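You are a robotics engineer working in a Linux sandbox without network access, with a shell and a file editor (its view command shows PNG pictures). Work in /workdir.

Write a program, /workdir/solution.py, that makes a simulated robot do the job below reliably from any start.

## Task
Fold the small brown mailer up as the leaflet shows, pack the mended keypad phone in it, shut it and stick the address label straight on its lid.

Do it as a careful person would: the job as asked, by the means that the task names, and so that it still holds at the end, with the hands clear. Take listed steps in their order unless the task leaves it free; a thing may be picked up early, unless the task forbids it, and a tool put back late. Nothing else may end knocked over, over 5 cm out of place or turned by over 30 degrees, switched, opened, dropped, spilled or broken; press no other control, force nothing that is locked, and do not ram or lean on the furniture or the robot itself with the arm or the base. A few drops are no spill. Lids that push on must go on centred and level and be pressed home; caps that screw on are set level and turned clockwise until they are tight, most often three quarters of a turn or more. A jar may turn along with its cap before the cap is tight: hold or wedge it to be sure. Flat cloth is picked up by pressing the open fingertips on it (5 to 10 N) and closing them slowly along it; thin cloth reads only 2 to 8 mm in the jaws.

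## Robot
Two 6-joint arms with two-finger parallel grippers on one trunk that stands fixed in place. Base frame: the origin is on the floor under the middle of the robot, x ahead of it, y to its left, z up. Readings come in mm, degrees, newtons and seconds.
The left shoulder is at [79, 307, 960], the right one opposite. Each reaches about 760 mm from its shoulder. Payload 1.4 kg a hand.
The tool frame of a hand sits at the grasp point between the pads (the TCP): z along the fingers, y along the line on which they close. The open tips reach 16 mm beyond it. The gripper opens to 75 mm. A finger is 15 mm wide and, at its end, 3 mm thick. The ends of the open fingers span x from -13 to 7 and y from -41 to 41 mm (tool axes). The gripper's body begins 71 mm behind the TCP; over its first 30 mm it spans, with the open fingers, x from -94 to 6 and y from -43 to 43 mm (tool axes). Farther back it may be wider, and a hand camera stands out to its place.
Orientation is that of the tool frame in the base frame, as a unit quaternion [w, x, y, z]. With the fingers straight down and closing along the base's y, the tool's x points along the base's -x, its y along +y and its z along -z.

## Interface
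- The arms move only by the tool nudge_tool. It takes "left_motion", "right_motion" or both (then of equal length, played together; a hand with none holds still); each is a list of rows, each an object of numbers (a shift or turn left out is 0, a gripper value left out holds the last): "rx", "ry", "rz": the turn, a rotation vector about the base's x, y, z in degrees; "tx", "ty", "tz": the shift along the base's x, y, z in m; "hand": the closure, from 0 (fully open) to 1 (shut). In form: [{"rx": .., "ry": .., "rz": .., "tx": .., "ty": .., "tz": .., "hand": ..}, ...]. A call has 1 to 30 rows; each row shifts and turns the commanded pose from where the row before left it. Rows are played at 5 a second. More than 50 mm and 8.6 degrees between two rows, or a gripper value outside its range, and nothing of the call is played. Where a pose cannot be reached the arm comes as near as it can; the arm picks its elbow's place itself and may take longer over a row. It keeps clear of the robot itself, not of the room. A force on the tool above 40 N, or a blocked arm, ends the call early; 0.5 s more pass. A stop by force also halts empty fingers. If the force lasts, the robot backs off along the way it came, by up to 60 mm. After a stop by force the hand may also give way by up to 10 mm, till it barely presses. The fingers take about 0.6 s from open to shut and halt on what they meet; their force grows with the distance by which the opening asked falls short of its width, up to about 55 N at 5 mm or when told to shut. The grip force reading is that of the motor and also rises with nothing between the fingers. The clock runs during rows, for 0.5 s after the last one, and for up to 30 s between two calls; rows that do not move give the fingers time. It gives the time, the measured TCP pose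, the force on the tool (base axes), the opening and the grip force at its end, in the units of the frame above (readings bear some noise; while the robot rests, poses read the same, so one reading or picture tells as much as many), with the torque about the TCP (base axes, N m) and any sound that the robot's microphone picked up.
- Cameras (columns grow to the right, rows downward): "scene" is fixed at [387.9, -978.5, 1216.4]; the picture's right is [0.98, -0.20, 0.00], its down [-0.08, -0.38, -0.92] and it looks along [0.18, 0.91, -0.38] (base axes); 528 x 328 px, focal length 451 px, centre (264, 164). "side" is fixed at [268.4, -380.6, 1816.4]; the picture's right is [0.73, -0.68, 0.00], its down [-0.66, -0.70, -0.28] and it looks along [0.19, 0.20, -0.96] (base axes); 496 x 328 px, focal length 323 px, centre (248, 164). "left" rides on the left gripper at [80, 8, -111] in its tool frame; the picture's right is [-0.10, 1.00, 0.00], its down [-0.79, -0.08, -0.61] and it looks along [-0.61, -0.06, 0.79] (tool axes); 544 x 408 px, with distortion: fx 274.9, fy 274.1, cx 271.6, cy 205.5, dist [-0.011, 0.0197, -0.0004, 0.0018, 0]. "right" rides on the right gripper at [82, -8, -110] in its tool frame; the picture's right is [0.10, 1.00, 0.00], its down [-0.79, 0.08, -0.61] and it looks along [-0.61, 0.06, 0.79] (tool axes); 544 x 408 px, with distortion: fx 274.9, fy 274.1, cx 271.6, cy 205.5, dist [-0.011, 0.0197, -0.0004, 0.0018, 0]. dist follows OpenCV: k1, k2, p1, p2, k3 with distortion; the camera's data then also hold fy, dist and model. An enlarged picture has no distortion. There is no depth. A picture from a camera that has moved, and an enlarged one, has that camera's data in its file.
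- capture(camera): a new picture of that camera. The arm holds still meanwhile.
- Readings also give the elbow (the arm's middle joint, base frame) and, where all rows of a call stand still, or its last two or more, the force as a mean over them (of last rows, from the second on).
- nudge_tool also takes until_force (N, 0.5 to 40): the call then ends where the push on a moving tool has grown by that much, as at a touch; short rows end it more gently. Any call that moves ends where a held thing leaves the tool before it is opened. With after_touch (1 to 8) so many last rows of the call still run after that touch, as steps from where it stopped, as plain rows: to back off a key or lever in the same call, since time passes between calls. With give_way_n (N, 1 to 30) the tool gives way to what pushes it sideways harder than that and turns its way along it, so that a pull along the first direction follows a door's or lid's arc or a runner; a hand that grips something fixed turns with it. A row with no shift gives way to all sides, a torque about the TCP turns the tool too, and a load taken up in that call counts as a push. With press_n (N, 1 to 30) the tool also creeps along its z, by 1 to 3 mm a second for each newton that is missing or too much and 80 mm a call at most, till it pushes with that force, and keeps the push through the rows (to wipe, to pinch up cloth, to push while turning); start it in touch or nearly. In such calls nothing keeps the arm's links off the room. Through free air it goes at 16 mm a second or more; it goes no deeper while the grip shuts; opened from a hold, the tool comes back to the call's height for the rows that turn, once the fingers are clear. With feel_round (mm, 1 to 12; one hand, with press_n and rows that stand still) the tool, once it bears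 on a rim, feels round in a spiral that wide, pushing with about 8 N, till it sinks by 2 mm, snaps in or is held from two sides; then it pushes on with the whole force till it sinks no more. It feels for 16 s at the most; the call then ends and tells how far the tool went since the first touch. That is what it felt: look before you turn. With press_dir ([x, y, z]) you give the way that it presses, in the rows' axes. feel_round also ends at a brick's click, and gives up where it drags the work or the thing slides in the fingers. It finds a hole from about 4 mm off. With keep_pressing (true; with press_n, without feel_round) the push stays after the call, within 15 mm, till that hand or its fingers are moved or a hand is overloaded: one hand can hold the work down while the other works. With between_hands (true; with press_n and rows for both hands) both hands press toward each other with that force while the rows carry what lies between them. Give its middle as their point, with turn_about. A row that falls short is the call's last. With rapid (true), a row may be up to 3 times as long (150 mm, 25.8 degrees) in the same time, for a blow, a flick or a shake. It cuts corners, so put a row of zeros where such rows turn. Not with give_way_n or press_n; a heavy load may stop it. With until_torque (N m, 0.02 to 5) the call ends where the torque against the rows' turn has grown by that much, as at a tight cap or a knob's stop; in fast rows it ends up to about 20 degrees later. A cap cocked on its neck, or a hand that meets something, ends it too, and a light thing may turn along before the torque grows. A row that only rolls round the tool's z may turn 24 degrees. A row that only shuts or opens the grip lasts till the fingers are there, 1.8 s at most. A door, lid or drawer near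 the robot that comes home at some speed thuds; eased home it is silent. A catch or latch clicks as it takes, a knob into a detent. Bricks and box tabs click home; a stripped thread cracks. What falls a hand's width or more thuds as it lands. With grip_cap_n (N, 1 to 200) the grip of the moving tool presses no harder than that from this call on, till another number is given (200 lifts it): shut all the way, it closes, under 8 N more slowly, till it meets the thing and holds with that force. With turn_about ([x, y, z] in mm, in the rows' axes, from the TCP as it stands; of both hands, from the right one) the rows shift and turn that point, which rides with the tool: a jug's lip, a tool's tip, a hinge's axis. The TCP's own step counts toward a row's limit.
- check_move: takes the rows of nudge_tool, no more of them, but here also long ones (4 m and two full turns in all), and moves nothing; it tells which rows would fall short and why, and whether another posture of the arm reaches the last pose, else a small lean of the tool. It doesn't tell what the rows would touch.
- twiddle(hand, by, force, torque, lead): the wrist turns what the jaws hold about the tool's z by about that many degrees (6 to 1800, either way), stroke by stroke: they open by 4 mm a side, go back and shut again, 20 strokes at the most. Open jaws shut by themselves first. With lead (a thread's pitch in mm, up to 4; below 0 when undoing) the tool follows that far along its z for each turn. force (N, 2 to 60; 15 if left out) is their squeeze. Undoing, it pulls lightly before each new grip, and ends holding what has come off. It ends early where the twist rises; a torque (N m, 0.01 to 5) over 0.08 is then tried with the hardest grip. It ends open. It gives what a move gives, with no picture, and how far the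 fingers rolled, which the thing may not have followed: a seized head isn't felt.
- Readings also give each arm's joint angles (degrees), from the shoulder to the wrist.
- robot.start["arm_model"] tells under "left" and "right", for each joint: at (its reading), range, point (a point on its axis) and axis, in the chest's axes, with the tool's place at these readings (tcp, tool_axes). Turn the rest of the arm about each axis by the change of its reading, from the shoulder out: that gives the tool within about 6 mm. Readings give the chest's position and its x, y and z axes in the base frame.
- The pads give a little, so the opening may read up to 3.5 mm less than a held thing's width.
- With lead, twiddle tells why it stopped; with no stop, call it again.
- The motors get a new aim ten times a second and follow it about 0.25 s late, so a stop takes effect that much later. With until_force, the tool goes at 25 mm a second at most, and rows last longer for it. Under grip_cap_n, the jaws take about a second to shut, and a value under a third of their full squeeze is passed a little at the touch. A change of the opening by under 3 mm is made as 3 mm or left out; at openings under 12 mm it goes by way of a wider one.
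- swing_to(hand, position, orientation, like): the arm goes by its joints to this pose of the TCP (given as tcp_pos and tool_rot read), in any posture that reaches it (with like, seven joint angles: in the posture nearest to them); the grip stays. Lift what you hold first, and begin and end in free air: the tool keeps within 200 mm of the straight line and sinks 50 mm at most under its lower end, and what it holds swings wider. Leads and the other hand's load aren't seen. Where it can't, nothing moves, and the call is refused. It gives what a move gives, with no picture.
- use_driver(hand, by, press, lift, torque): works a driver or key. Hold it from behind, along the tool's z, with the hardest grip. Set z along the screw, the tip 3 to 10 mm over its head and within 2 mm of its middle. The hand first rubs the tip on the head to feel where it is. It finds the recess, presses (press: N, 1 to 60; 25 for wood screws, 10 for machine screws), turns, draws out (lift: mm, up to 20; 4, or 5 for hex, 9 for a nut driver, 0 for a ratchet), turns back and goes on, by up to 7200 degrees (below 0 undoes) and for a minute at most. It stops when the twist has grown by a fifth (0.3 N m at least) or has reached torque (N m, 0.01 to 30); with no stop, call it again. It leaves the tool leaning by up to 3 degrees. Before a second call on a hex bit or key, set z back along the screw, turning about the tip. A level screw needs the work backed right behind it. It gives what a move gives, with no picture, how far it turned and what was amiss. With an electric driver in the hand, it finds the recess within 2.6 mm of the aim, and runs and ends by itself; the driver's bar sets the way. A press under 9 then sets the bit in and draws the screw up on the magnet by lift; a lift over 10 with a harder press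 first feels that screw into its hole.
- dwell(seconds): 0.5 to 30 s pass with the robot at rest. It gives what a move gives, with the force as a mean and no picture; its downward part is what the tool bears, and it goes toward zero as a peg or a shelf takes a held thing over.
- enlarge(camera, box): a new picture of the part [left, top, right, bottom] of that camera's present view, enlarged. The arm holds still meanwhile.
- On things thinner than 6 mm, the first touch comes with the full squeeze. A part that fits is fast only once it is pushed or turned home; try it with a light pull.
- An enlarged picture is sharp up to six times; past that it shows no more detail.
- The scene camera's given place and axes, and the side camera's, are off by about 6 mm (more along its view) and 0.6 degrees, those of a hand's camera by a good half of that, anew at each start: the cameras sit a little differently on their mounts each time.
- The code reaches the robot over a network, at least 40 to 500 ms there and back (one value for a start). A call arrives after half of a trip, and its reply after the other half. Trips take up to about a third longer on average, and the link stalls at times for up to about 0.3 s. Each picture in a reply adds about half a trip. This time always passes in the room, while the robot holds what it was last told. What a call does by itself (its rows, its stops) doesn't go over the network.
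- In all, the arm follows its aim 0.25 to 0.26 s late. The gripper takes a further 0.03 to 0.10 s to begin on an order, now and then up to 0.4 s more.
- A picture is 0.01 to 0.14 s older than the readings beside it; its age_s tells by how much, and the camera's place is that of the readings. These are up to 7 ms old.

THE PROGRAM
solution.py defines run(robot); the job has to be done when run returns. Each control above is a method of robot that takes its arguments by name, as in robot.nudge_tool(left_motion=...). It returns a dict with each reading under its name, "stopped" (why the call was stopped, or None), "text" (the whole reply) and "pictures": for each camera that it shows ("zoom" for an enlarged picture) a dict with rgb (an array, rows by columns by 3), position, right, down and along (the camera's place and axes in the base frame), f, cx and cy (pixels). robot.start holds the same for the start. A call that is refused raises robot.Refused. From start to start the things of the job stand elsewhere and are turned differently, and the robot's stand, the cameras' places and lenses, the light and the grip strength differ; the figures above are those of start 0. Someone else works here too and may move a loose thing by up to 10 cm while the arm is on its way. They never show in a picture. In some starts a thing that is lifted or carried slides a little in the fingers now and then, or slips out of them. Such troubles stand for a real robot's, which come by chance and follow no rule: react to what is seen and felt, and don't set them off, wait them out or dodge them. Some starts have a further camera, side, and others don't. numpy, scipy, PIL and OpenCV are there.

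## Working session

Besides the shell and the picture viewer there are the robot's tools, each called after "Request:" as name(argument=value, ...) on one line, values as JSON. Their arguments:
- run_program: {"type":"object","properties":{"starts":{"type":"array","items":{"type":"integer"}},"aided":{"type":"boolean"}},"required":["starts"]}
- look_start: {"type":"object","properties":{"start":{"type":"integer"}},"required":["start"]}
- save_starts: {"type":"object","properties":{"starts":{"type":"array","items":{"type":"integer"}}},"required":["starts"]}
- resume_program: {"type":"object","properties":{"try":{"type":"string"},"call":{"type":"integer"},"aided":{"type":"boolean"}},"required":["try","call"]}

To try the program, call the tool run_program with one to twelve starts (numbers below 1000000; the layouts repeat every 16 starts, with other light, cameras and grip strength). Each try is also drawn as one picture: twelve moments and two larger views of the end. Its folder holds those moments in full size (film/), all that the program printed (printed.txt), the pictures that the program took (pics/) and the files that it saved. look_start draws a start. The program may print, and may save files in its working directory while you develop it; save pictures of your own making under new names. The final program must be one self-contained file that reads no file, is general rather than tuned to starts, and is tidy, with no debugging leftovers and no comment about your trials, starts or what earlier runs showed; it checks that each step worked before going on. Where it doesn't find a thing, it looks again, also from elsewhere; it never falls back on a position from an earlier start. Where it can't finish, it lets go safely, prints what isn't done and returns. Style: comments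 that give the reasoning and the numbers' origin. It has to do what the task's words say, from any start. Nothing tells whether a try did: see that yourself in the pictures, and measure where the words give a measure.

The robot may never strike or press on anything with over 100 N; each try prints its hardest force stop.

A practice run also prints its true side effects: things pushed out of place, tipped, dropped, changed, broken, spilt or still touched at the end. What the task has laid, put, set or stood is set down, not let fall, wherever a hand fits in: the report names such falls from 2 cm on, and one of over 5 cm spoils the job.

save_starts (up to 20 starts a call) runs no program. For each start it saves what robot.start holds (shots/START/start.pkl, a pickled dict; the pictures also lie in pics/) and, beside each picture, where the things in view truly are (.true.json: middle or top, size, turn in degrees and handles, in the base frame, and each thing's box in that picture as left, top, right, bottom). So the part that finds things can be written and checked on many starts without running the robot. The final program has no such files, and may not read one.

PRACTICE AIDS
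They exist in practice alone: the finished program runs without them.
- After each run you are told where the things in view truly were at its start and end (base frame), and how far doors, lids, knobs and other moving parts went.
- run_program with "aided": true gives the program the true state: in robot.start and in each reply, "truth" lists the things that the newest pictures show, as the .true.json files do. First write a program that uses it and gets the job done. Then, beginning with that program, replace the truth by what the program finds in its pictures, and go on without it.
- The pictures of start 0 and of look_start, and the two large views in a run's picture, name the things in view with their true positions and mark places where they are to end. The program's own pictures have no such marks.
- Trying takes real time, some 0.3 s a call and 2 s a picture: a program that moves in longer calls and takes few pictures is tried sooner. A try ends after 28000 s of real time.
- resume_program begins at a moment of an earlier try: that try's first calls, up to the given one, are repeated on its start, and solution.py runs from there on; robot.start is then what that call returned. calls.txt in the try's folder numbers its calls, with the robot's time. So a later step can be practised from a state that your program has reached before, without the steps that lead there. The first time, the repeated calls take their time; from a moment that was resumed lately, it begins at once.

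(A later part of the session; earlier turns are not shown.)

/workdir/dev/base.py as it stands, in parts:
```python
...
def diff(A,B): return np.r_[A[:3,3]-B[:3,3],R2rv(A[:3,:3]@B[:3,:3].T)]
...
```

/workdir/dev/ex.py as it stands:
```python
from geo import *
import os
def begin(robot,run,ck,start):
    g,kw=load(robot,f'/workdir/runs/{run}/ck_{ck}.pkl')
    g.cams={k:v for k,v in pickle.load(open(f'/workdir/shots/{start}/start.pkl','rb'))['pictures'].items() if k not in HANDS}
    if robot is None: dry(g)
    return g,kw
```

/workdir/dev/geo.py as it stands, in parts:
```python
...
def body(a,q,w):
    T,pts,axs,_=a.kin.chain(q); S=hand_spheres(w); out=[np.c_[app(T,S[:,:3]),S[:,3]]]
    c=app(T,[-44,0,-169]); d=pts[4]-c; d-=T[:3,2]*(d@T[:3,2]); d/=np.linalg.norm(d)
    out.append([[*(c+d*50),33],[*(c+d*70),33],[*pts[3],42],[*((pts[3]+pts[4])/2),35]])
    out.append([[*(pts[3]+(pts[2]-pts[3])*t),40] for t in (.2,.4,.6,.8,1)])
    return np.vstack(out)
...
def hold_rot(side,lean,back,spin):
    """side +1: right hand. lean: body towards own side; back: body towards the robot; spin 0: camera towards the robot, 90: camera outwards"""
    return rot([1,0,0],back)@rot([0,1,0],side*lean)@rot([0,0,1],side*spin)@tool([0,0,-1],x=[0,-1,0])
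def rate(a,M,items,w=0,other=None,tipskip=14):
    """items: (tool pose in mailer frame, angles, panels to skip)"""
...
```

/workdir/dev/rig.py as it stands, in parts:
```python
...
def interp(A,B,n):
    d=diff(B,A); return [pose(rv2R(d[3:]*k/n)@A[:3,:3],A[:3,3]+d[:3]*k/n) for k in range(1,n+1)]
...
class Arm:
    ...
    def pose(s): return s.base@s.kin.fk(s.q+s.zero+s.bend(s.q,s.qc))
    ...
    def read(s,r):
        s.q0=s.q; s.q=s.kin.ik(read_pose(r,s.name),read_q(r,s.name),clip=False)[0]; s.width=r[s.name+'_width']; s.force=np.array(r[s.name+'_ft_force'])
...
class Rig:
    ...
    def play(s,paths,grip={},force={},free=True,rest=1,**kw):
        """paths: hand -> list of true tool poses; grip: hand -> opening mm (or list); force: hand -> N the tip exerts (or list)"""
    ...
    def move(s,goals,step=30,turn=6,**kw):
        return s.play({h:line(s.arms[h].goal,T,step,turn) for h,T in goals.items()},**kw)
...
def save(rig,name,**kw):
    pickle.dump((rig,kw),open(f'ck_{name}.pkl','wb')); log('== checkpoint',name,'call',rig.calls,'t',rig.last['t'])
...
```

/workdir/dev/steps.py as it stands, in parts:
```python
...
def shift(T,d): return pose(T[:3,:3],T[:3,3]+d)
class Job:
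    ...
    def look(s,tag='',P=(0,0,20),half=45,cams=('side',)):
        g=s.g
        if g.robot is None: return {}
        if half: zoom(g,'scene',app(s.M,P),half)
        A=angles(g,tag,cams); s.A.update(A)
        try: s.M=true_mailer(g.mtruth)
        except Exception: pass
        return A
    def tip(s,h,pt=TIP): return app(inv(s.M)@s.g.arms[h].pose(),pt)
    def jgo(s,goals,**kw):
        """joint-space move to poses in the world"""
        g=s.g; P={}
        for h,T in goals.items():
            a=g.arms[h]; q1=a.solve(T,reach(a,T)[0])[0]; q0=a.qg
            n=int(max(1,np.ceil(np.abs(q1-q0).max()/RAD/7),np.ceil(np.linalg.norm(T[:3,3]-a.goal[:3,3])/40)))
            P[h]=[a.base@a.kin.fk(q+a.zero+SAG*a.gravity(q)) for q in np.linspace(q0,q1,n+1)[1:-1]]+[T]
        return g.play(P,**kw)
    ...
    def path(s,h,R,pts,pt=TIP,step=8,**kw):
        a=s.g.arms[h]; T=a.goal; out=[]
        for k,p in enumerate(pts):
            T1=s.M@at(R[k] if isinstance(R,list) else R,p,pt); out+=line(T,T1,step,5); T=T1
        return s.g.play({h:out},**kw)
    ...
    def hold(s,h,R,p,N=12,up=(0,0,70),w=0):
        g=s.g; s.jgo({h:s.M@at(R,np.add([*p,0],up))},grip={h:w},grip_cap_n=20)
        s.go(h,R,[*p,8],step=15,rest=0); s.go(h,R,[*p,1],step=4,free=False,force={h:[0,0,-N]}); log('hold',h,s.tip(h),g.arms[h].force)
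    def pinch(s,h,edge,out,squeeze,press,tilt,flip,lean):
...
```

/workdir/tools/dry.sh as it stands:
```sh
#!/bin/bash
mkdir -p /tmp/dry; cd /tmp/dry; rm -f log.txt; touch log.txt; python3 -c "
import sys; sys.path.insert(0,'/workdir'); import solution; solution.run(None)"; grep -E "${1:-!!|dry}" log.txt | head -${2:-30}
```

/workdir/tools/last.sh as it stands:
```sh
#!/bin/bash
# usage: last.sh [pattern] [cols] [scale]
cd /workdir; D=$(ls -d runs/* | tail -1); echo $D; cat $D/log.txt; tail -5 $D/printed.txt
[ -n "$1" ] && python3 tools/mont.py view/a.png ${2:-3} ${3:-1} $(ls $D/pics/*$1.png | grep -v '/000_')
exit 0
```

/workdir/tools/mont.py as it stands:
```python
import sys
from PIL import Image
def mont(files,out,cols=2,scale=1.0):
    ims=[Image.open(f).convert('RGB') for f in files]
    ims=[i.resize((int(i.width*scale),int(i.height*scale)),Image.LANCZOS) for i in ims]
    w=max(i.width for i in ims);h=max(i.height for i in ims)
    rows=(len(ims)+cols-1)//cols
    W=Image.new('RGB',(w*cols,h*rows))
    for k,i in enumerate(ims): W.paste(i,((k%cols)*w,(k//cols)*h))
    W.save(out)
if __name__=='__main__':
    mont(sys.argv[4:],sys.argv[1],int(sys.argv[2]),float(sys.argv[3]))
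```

```bash
cd /workdir; tools/last.sh zoom 4 0.75
```

```text
runs/018_start10
drag [ 0.2 -0.1  9.2] [-4.7  5.2  4.8] hand [-18.2 -29.2  -0.3   0.4  -0.5  -8.6] want [-20.2 -33.7  -3.7  -0.3  -0.1  -8.4]
 expected [382.    1.2 743. ] -90.4683022910942
   [dragged #42] ([392.0, 4.0, 742.0], -81.0, 0)  | seen 12
== checkpoint canon call 42 t 62.9
  down inner [-3.8 71.9  2.1] outer [-2.6 -2.9 -0.3] w 74.9 [ 0.1  1.8 11.1] 0.1
  closed inner [-2.7 62.9  1.6] outer [-2.9 -0.5 -0.8] w 63.5 [-1.7 -0.9 16.3] 5.8
  tilt inner [-5.9 39.2 -0.2] outer [-5.2  8.5 17.5] w 35.5 [ 2.1  0.4 19.1] 10.4
   [wing #52] ([390.0, 7.0, 742.0], -80.0, 0) Rwing=17 | seen 11
  !! right short by 23
hold left [-25.1  -6.6  -1.9] [-5.8  2.9 19.9]
== checkpoint wing call 56 t 90.9
  !! right short by 21
  !! right short by 18
down [148.2 148.3  48.9] [-6.2 -8.4 18.6]
  !! right short by 17
in [146.9 150.9  47.2] [ -0.4 -14.3  21.3]
   [in #61] ([392.0, 6.0, 741.0], -80.0, 0) Rwing=17 | seen 11
  !! right short by 17
(75, 110, 18) [ 75.8 149.7  40. ] [-26.1  -7.2  -2.1]
   [ #64] ([393.0, 5.0, 741.0], -80.0, 0) Rwing=17 | seen 12
  !! right short by 53
(72, 105, 55) [ 69.7 119.1  76. ] [-27.1  -8.1  -2.1]
   [ #67] ([393.0, 5.0, 741.0], -80.0, 0) Rwing=17 | seen 12
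(72, 70, 90) [71.5 60.4 64.3] [-27.1  -8.1  -2.1]
   [ #70] ([393.0, 5.0, 741.0], -80.0, 0) Rwing=17 | seen 12
(72, 36, 128) [72.9 30.  24.7] [-27.   -8.1  -2.1]
   [ #73] ([393.0, 5.0, 741.0], -80.0, 0) Rwing=17 | seen 12
  !! right short by 51
   [off #76] ([393.0, 5.0, 741.0], -80.0, 0) Rwing=17 | seen 11
== checkpoint back call 76 t 111.5
```

View /workdir/view/a.png

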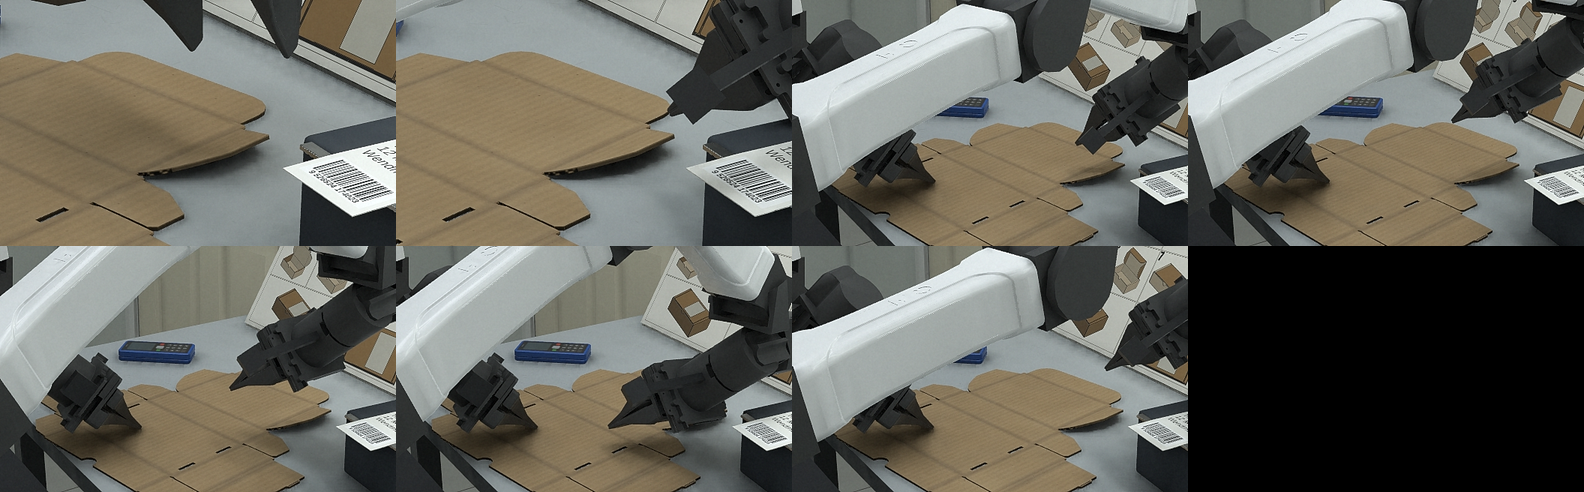

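```bash
cd /workdir; cat >> dev/steps.py <<'E'
    def drag2(s,goal,pts=((-115,10),(115,10)),N=3):
        g=s.g; M0=s.M; R={h:hold_rot(-g.arms[h].side,15,0,0) for h in HANDS}; Rw={h:goal[:3,:3]@R[h] for h in HANDS}; p=dict(zip(HANDS,pts))
        W=lambda m,z:{h:at(Rw[h],app(m,[*p[h],z])) for h in HANDS}
        s.jgo(W(M0,70),grip={h:0 for h in HANDS},grip_cap_n=20)
        g.move(W(M0,8),step=15,rest=0); g.move(W(M0,0),step=4,free=False,force={h:[0,0,-N] for h in HANDS})
        n=int(max(2,max(np.linalg.norm(W(goal,0)[h][:3,3]-W(M0,0)[h][:3,3]) for h in HANDS)/8)); t0={h:g.arms[h].tip() for h in HANDS}
        ms=[M0]+interp(M0,goal,n); F={}
        for h in HANDS:
            d=np.diff([app(m,[*p[h],0]) for m in ms],axis=0); F[h]=d/np.linalg.norm(d,axis=1)[:,None]*0.5*N+[0,0,-N]
        g.play({h:[W(m,0)[h] for m in ms[1:]] for h in HANDS},free=False,force=F)
        for h in HANDS: log('drag',h,g.arms[h].tip()-t0[h],'want',app(goal,[*p[h],0])-app(M0,[*p[h],0]),g.arms[h].force)
        s.M=goal
        g.move({h:shift(g.arms[h].pose(),[0,0,10]) for h in HANDS},free=False,rest=0); g.move(W(goal,80),free=False)
    def park(s,h,z=170):
        a=s.g.arms[h]; s.jgo({h:s.M@at(hold_rot(-a.side,15,10,0),[-a.side*230,-40,z])})
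    def wing_pinch(s,side):
        s.pinch(HANDS[side>0],(121*side,165),(side,0),10,20,-25,-side,-28*side)
    def back_wall(s,side,top=128):
        g=s.g; h=HANDS[side>0]; o=HANDS[side<0]; m=np.array([side,1,1])
        RP=hold_rot(side,38,14,0)
        s.jgo({h:s.M@at(RP,m*[140,165,60])},grip={h:0},grip_cap_n=20)
        s.hold(o,hold_rot(-side,25,42,100),(-25*side,-3),10)
        s.path(h,RP,[m*[135,165,8]],step=15); s.path(h,RP,[m*[130,165,0]],step=4,free=False,force={h:[0,0,-1]}); log('down',s.tip(h),g.arms[h].force)
        s.path(h,RP,[m*[108,165,0]],step=4,free=False,force={h:[0,0,-1]}); log('in',s.tip(h),g.arms[h].force); s.look('in',m*(80,150,20),35)
        def arc(X,r,th): return m*[X,54+r*np.cos(th*RAD)+7*np.sin(th*RAD),r*np.sin(th*RAD)-7*np.cos(th*RAD)]
        for seg in ([(90,110,8),(75,110,18)],[(72,108,35),(72,105,55)],[(72,95,75),(72,70,90)],[(72,45,98),(72,38,110),(72,36,top)]):
            s.path(h,[hold_rot(side,min(52,38+th*.5),14-th*.17,0) for _,_,th in seg],[arc(*x) for x in seg],step=8,free=False); log(seg[-1],s.tip(h),s.tip(o)); s.look('',(0,60,70),70)
        s.path(h,hold_rot(side,50,0,0),[arc(72,40,100),arc(75,45,75),arc(150,70,75)],step=12,free=False); s.look('off',(0,60,70),70)
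E
cat > solution.py <<'E'
import sys; sys.path.insert(0,'/workdir/dev')
from steps import *
def run(robot):
    g,kw=begin(robot,'006_start10','cal',10); j=Job(g,kw['M'])
    j.drag2(pose(rot(Z,-92),[375,20,743])); j.park('left'); j.park('right'); j.look('dragged',half=0)
    if robot: save(g,'canon',M=j.M)
    j.wing_pinch(-1); j.look('wing',(-80,150,20),35)
    if robot: save(g,'wing',M=j.M)
    j.back_wall(-1)
    if robot: save(g,'back',M=j.M)
E
tools/dry.sh
```

```text
(no output)
```

Request:
resume_program(try="006_start10", call=34, aided=true)

```text
start 10: the program ran to its end; ended at 111 s after 43 calls; force stops 0; side effects: post box is still touched; picture: runs/019_start10/film.png
truly, at the start (base frame, mm): small brown mailer middle [401.0, 29.0, 741.0], turned -82.0 degrees; mended keypad phone middle [525.0, 246.0, 748.0], turned -43.0 degrees; small brown mailer inside top [405.0, 29.0, 743.0], turned -82.0 degrees; address label middle [524.0, -251.0, 815.0], turned -97.0 degrees; small brown mailer left inner wall middle [376.0, 199.0, 741.0], turned to 0.0 degrees (shut 90.0, open 0.0); small brown mailer left wall top middle [380.0, 172.0, 741.0], turned to 0.0 degrees (shut 90.0, open 0.0); label feeder middle [562.0, -256.0, 777.0], turned -97.0 degrees; small brown mailer left front ear middle [309.0, 130.0, 741.0], turned to -0.0 degrees (shut 90.0, open 0.0); small brown mailer left outer wall middle [384.0, 145.0, 741.0], turned to 0.0 degrees (shut 90.0, open 0.0); small brown mailer right inner wall middle [425.0, -141.0, 741.0], turned to 0.0 degrees (shut 90.0, open 0.0); small brown mailer right front ear middle [341.0, -94.0, 741.0], turned to -0.0 degrees (shut 90.0, open 0.0); small brown mailer right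 wall top middle [421.0, -115.0, 741.0], turned to 0.0 degrees (shut 90.0, open 0.0); small brown mailer left back ear middle [461.0, 151.0, 741.0], turned to 0.0 degrees (shut 90.0, open 0.0)
truly, at the end (base frame, mm): small brown mailer middle [390.0, 15.0, 741.0], turned -97.0 degrees; mended keypad phone middle [525.0, 246.0, 748.0], turned -43.0 degrees; small brown mailer inside top [394.0, 14.0, 743.0], turned -97.0 degrees; address label middle [524.0, -251.0, 815.0], turned -97.0 degrees; small brown mailer front wall middle [313.0, 24.0, 742.0], turned to 0.0 degrees (shut 90.0, open 0.0); small brown mailer right outer wall middle [375.0, -102.0, 742.0], turned to 0.0 degrees (shut 90.0, open 0.0); small brown mailer left back ear middle [480.0, 117.0, 742.0], turned to 0.1 degrees (shut 90.0, open 0.0); small brown mailer back wall middle [468.0, 5.0, 742.0], turned to 0.2 degrees (shut 90.0, open 0.0); small brown mailer right front ear middle [300.0, -88.0, 742.0], turned to 0.0 degrees (shut 90.0, open 0.0); small brown mailer right wall top middle [372.0, -129.0, 742.0], turned to 0.1 degrees (shut 90.0, open 0.0); small brown mailer left inner wall middle [412.0, 185.0, 742.0], turned to -0.0 degrees (shut 90.0, open 0.0); small brown mailer left wall top middle [408.0, 158.0, 742.0], turned to 0.1 degrees (shut 90.0, open 0.0); small brown mailer right back ear middle [452.0, -107.0, 742.0], turned to 0.0 degrees (shut 90.0, open 0.0); small brown mailer left outer wall middle [405.0, 131.0, 742.0], turned to 0.0 degrees (shut 90.0, open 0.0); small brown mailer left lid wing middle [557.0, 90.0, 751.0], turned to 34.4 degrees (shut 90.0, open 0.0); small brown mailer right inner wall middle [368.0, -156.0, 742.0], turned to -0.0 degrees (shut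 90.0, open 0.0)
truly, parts that move: small brown mailer left inner wall turns from 90 (shut) to 0 (open) degrees: 0 at the start, 0 to 0 on the way, -0 at the end; small brown mailer left wall top turns from 90 (shut) to 0 (open) degrees: 0 at the start, 0 to 0.1 on the way, 0.1 at the end; small brown mailer left front ear turns from 90 (shut) to 0 (open) degrees: -0 at the start, -0 to -0 on the way, 0 at the end; small brown mailer left outer wall turns from 90 (shut) to 0 (open) degrees: 0 at the start, 0 to 0 on the way, 0 at the end; small brown mailer right inner wall turns from 90 (shut) to 0 (open) degrees: 0 at the start, 0 to 0 on the way, -0 at the end; small brown mailer right front ear turns from 90 (shut) to 0 (open) degrees: -0 at the start, -0 to -0 on the way, 0 at the end; small brown mailer right wall top turns from 90 (shut) to 0 (open) degrees: 0 at the start, 0 to 0.1 on the way, 0.1 at the end; small brown mailer left back ear turns from 90 (shut) to 0 (open) degrees: 0 at the start, 0 to 0.1 on the way, 0.1 at the end
```

```bash
cd /workdir; tools/last.sh zoom 4 0.75
```

```text
runs/019_start10
drag left [ -3.7 -12.5   0.5] want [-5.6 -9.5  0.5] [4.9 0.6 0.3]
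drag right [-42.4 -15.4   0.5] want [-46.1 -11.7   0.5] [6.8 1.2 1.3]
   [dragged #43] ([382.0, 18.0, 742.0], -89.0, 0)  | seen 11
== checkpoint canon call 43 t 63.8
  down inner [ 2.4 69.3  1.9] outer [ 2.6 -5.7 -0.9] w 75.0 [-1.   0.6  9.3] 0.0
  closed inner [ 2.4 61.4  1.4] outer [ 2.7 -2.8 -1.2] w 64.3 [-3.7  0.7 15.4] 9.7
  tilt inner [ 4.3 56.9 -0.6] outer [ 3.8 24.4 14.1] w 35.6 [-2.2  0.8 19.3] 0.1
   [wing #53] ([382.0, 20.0, 742.0], -88.0, 0) Lwing=8 | seen 12
== checkpoint wing call 53 t 78.6
hold right [29.5 -4.7 -2.1] [-4.3 -3.1 14.5]
down [-132.1  163.1   -0. ] [-1.1  2.4  5.7]
in [-116.5  169.7    0.2] [-5.6  2.4  2.2]
   [in #62] ([383.0, 20.0, 741.0], -89.0, 0) Lwing=10 | seen 12
(75, 110, 18) [-92.7 180.3  24.2] [31.8 -1.7 -2. ]
   [ #65] ([388.0, 16.0, 741.0], -95.0, 0) Lwing=27 back=4 lid=2 | seen 12
(72, 105, 55) [-69.3 120.5  83. ] [28.7 -3.1 -2. ]
   [ #68] ([390.0, 15.0, 741.0], -97.0, 0) Lwing=34 | seen 12
(72, 70, 90) [-72.4  62.9  70.4] [28.1 -4.2 -2. ]
   [ #71] ([390.0, 15.0, 741.0], -97.0, 0) Lwing=34 | seen 12
(72, 36, 128) [-73.5  40.2  34.6] [28.1 -4.2 -2. ]
   [ #74] ([390.0, 15.0, 741.0], -97.0, 0) Lwing=34 | seen 12
   [off #77] ([390.0, 15.0, 741.0], -97.0, 0) Lwing=34 | seen 12
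== checkpoint back call 77 t 110.5
```

View /workdir/view/a.png

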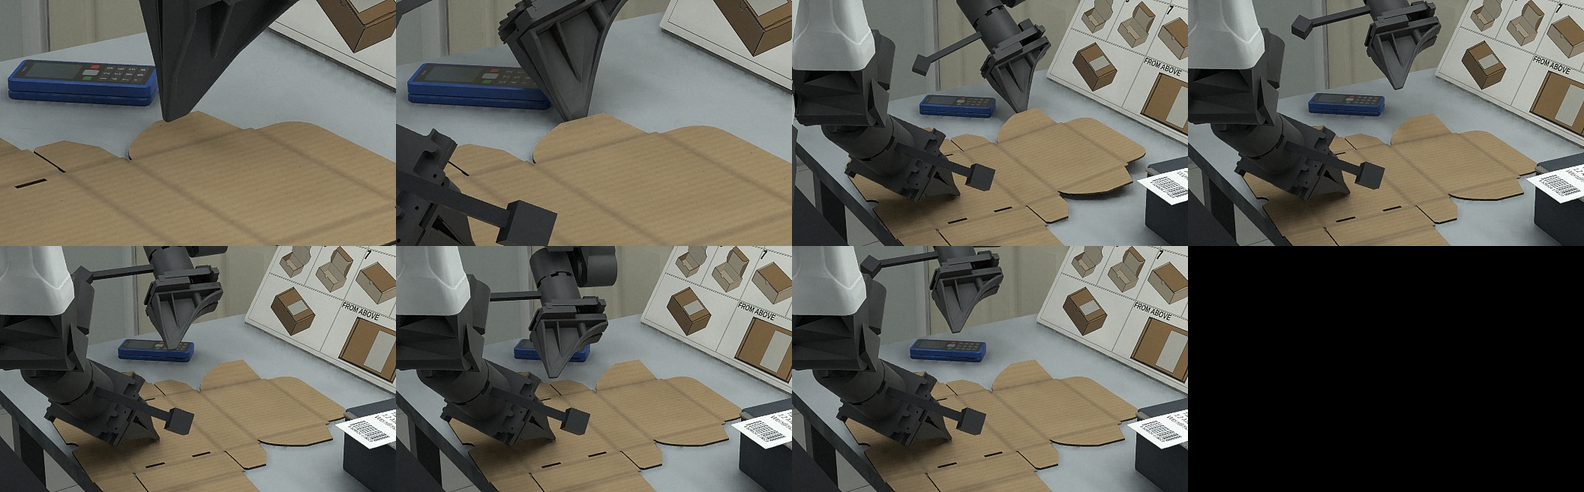

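```bash
cd /workdir; python3 - <<'E'
s=open('dev/steps.py').read()
s=s[:s.index("    def wing_pinch")]+'''    def wing_pinch(s,side):
        s.pinch(HANDS[side>0],(121*side,165),(side,0),15,24,-25,-side,-25*side)
    def run_keys(s,h,keys,pt,check=True,step=8,**kw):
        """keys: (R, p, angles)"""
        a=s.g.arms[h]; o=s.g.arms[HANDS[h=='left']]
        if s.g.robot is None and check:
            for R,p,A in keys: log('  key',np.array(p),*rate(a,s.M,[(at(R,p,pt),A,('base',))],w=abs(pt[1])*2,other=body(o,o.q,o.width),tipskip=25))
        r=s.path(h,[k[0] for k in keys],[k[1] for k in keys],pt,step=step,free=False,**kw); log(' at',s.tip(h,pt),'want',np.array(keys[-1][1]),a.force); return r
    def back_wall(s,side,top=128):
        g=s.g; h=HANDS[side>0]; o=HANDS[side<0]; m=np.array([side,1,1]); S='LR'[side>0]
        R0=hold_rot(side,60,3,0); F=np.array([0,-37.5*np.sign(R0[2,1]),16])
        s.jgo({h:s.M@at(R0,m*[140,165,50],F)},grip={h:75},grip_cap_n=200)
        s.hold(o,hold_rot(-side,25,42,100),(-25*side,0),14)
        s.path(h,R0,[m*[135,165,8]],F,step=15); s.path(h,R0,[m*[130,165,0]],F,step=4,free=False,force={h:[0,0,-1,*F]}); log('down',s.tip(h,F),g.arms[h].force)
        s.path(h,R0,[m*[106,165,0]],F,step=4,free=False,force={h:[0,0,-1,*F]}); log('in',s.tip(h,F),g.arms[h].force); s.look('in',m*(80,150,20),35)
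        def key(th,X,r,lean,spin): return hold_rot(side,lean,0,spin),m*[X,54+r*np.cos(th*RAD)+5*np.sin(th*RAD),r*np.sin(th*RAD)-5*np.cos(th*RAD)],{'back':th,S+'wing':30}
        for seg in ([(12,100,110,64,8),(25,84,110,66,20)],[(38,76,108,64,30),(50,75,105,60,40)],[(65,75,100,58,48),(82,75,88,55,55)],[(95,78,52,52,60),(108,78,40,50,60),(top,78,38,50,60)]):
            s.run_keys(h,[key(*x) for x in seg],F); s.look('',(0,60,70),70)
        s.run_keys(h,[key(100,78,42,50,60),key(80,80,48,50,60),key(80,160,80,50,60)],F,step=12); s.look('off',(0,60,70),70)
'''
open('dev/steps.py','w').write(s)
E
cat > solution.py <<'E'
import sys; sys.path.insert(0,'/workdir/dev')
from steps import *
def run(robot):
    g,kw=begin(robot,'019_start10','canon',10); j=Job(g,kw['M'])
    j.wing_pinch(-1); j.look('wing',(-80,150,20),35)
    if robot: save(g,'wing',M=j.M)
    j.back_wall(-1)
    if robot: save(g,'back',M=j.M)
E
tools/dry.sh 'key|!!|dry'
```

```text
  key [-100.   162.6   18. ] {'reach': 24, 'body': 99, 'card': 13, 'other': 99, 'table': 25} Lwing
  key [-84.  155.8  42. ] {'reach': 22, 'body': 99, 'card': 6, 'other': 99, 'table': 48} Lwing
  key [-76.  142.2  62.6] {'reach': 25, 'body': 99, 'card': 2, 'other': 99, 'table': 69} Lwing
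  key [-75.  125.3  77.2] {'reach': 29, 'body': 99, 'card': 2, 'other': 99, 'table': 87} Lwing
  key [-75.  100.8  88.5] {'reach': 31, 'body': 99, 'card': 5, 'other': 98, 'table': 99} Lwing
  key [-75.   71.2  86.4] {'reach': 35, 'body': 99, 'card': 8, 'other': 67, 'table': 99} Lwing
  key [-78.   54.4  52.2] {'reach': 38, 'body': 99, 'card': 7, 'other': 58, 'table': 67} tuck
  key [-78.   46.4  39.6] {'reach': 40, 'body': 99, 'card': -8, 'other': 53, 'table': 55} tuck
  key [-78.   34.5  33. ] {'reach': 40, 'body': 99, 'card': -7, 'other': 46, 'table': 48} Lwing
  key [-78.   51.6  42.2] {'reach': 40, 'body': 99, 'card': -2, 'other': 56, 'table': 58} tuck
  key [-80.   67.3  46.4] {'reach': 40, 'body': 99, 'card': 0, 'other': 68, 'table': 62} Lwing
  key [-160.    72.8   77.9] {'reach': 38, 'body': 99, 'card': 44, 'other': 99, 'table': 93} Lwing
```

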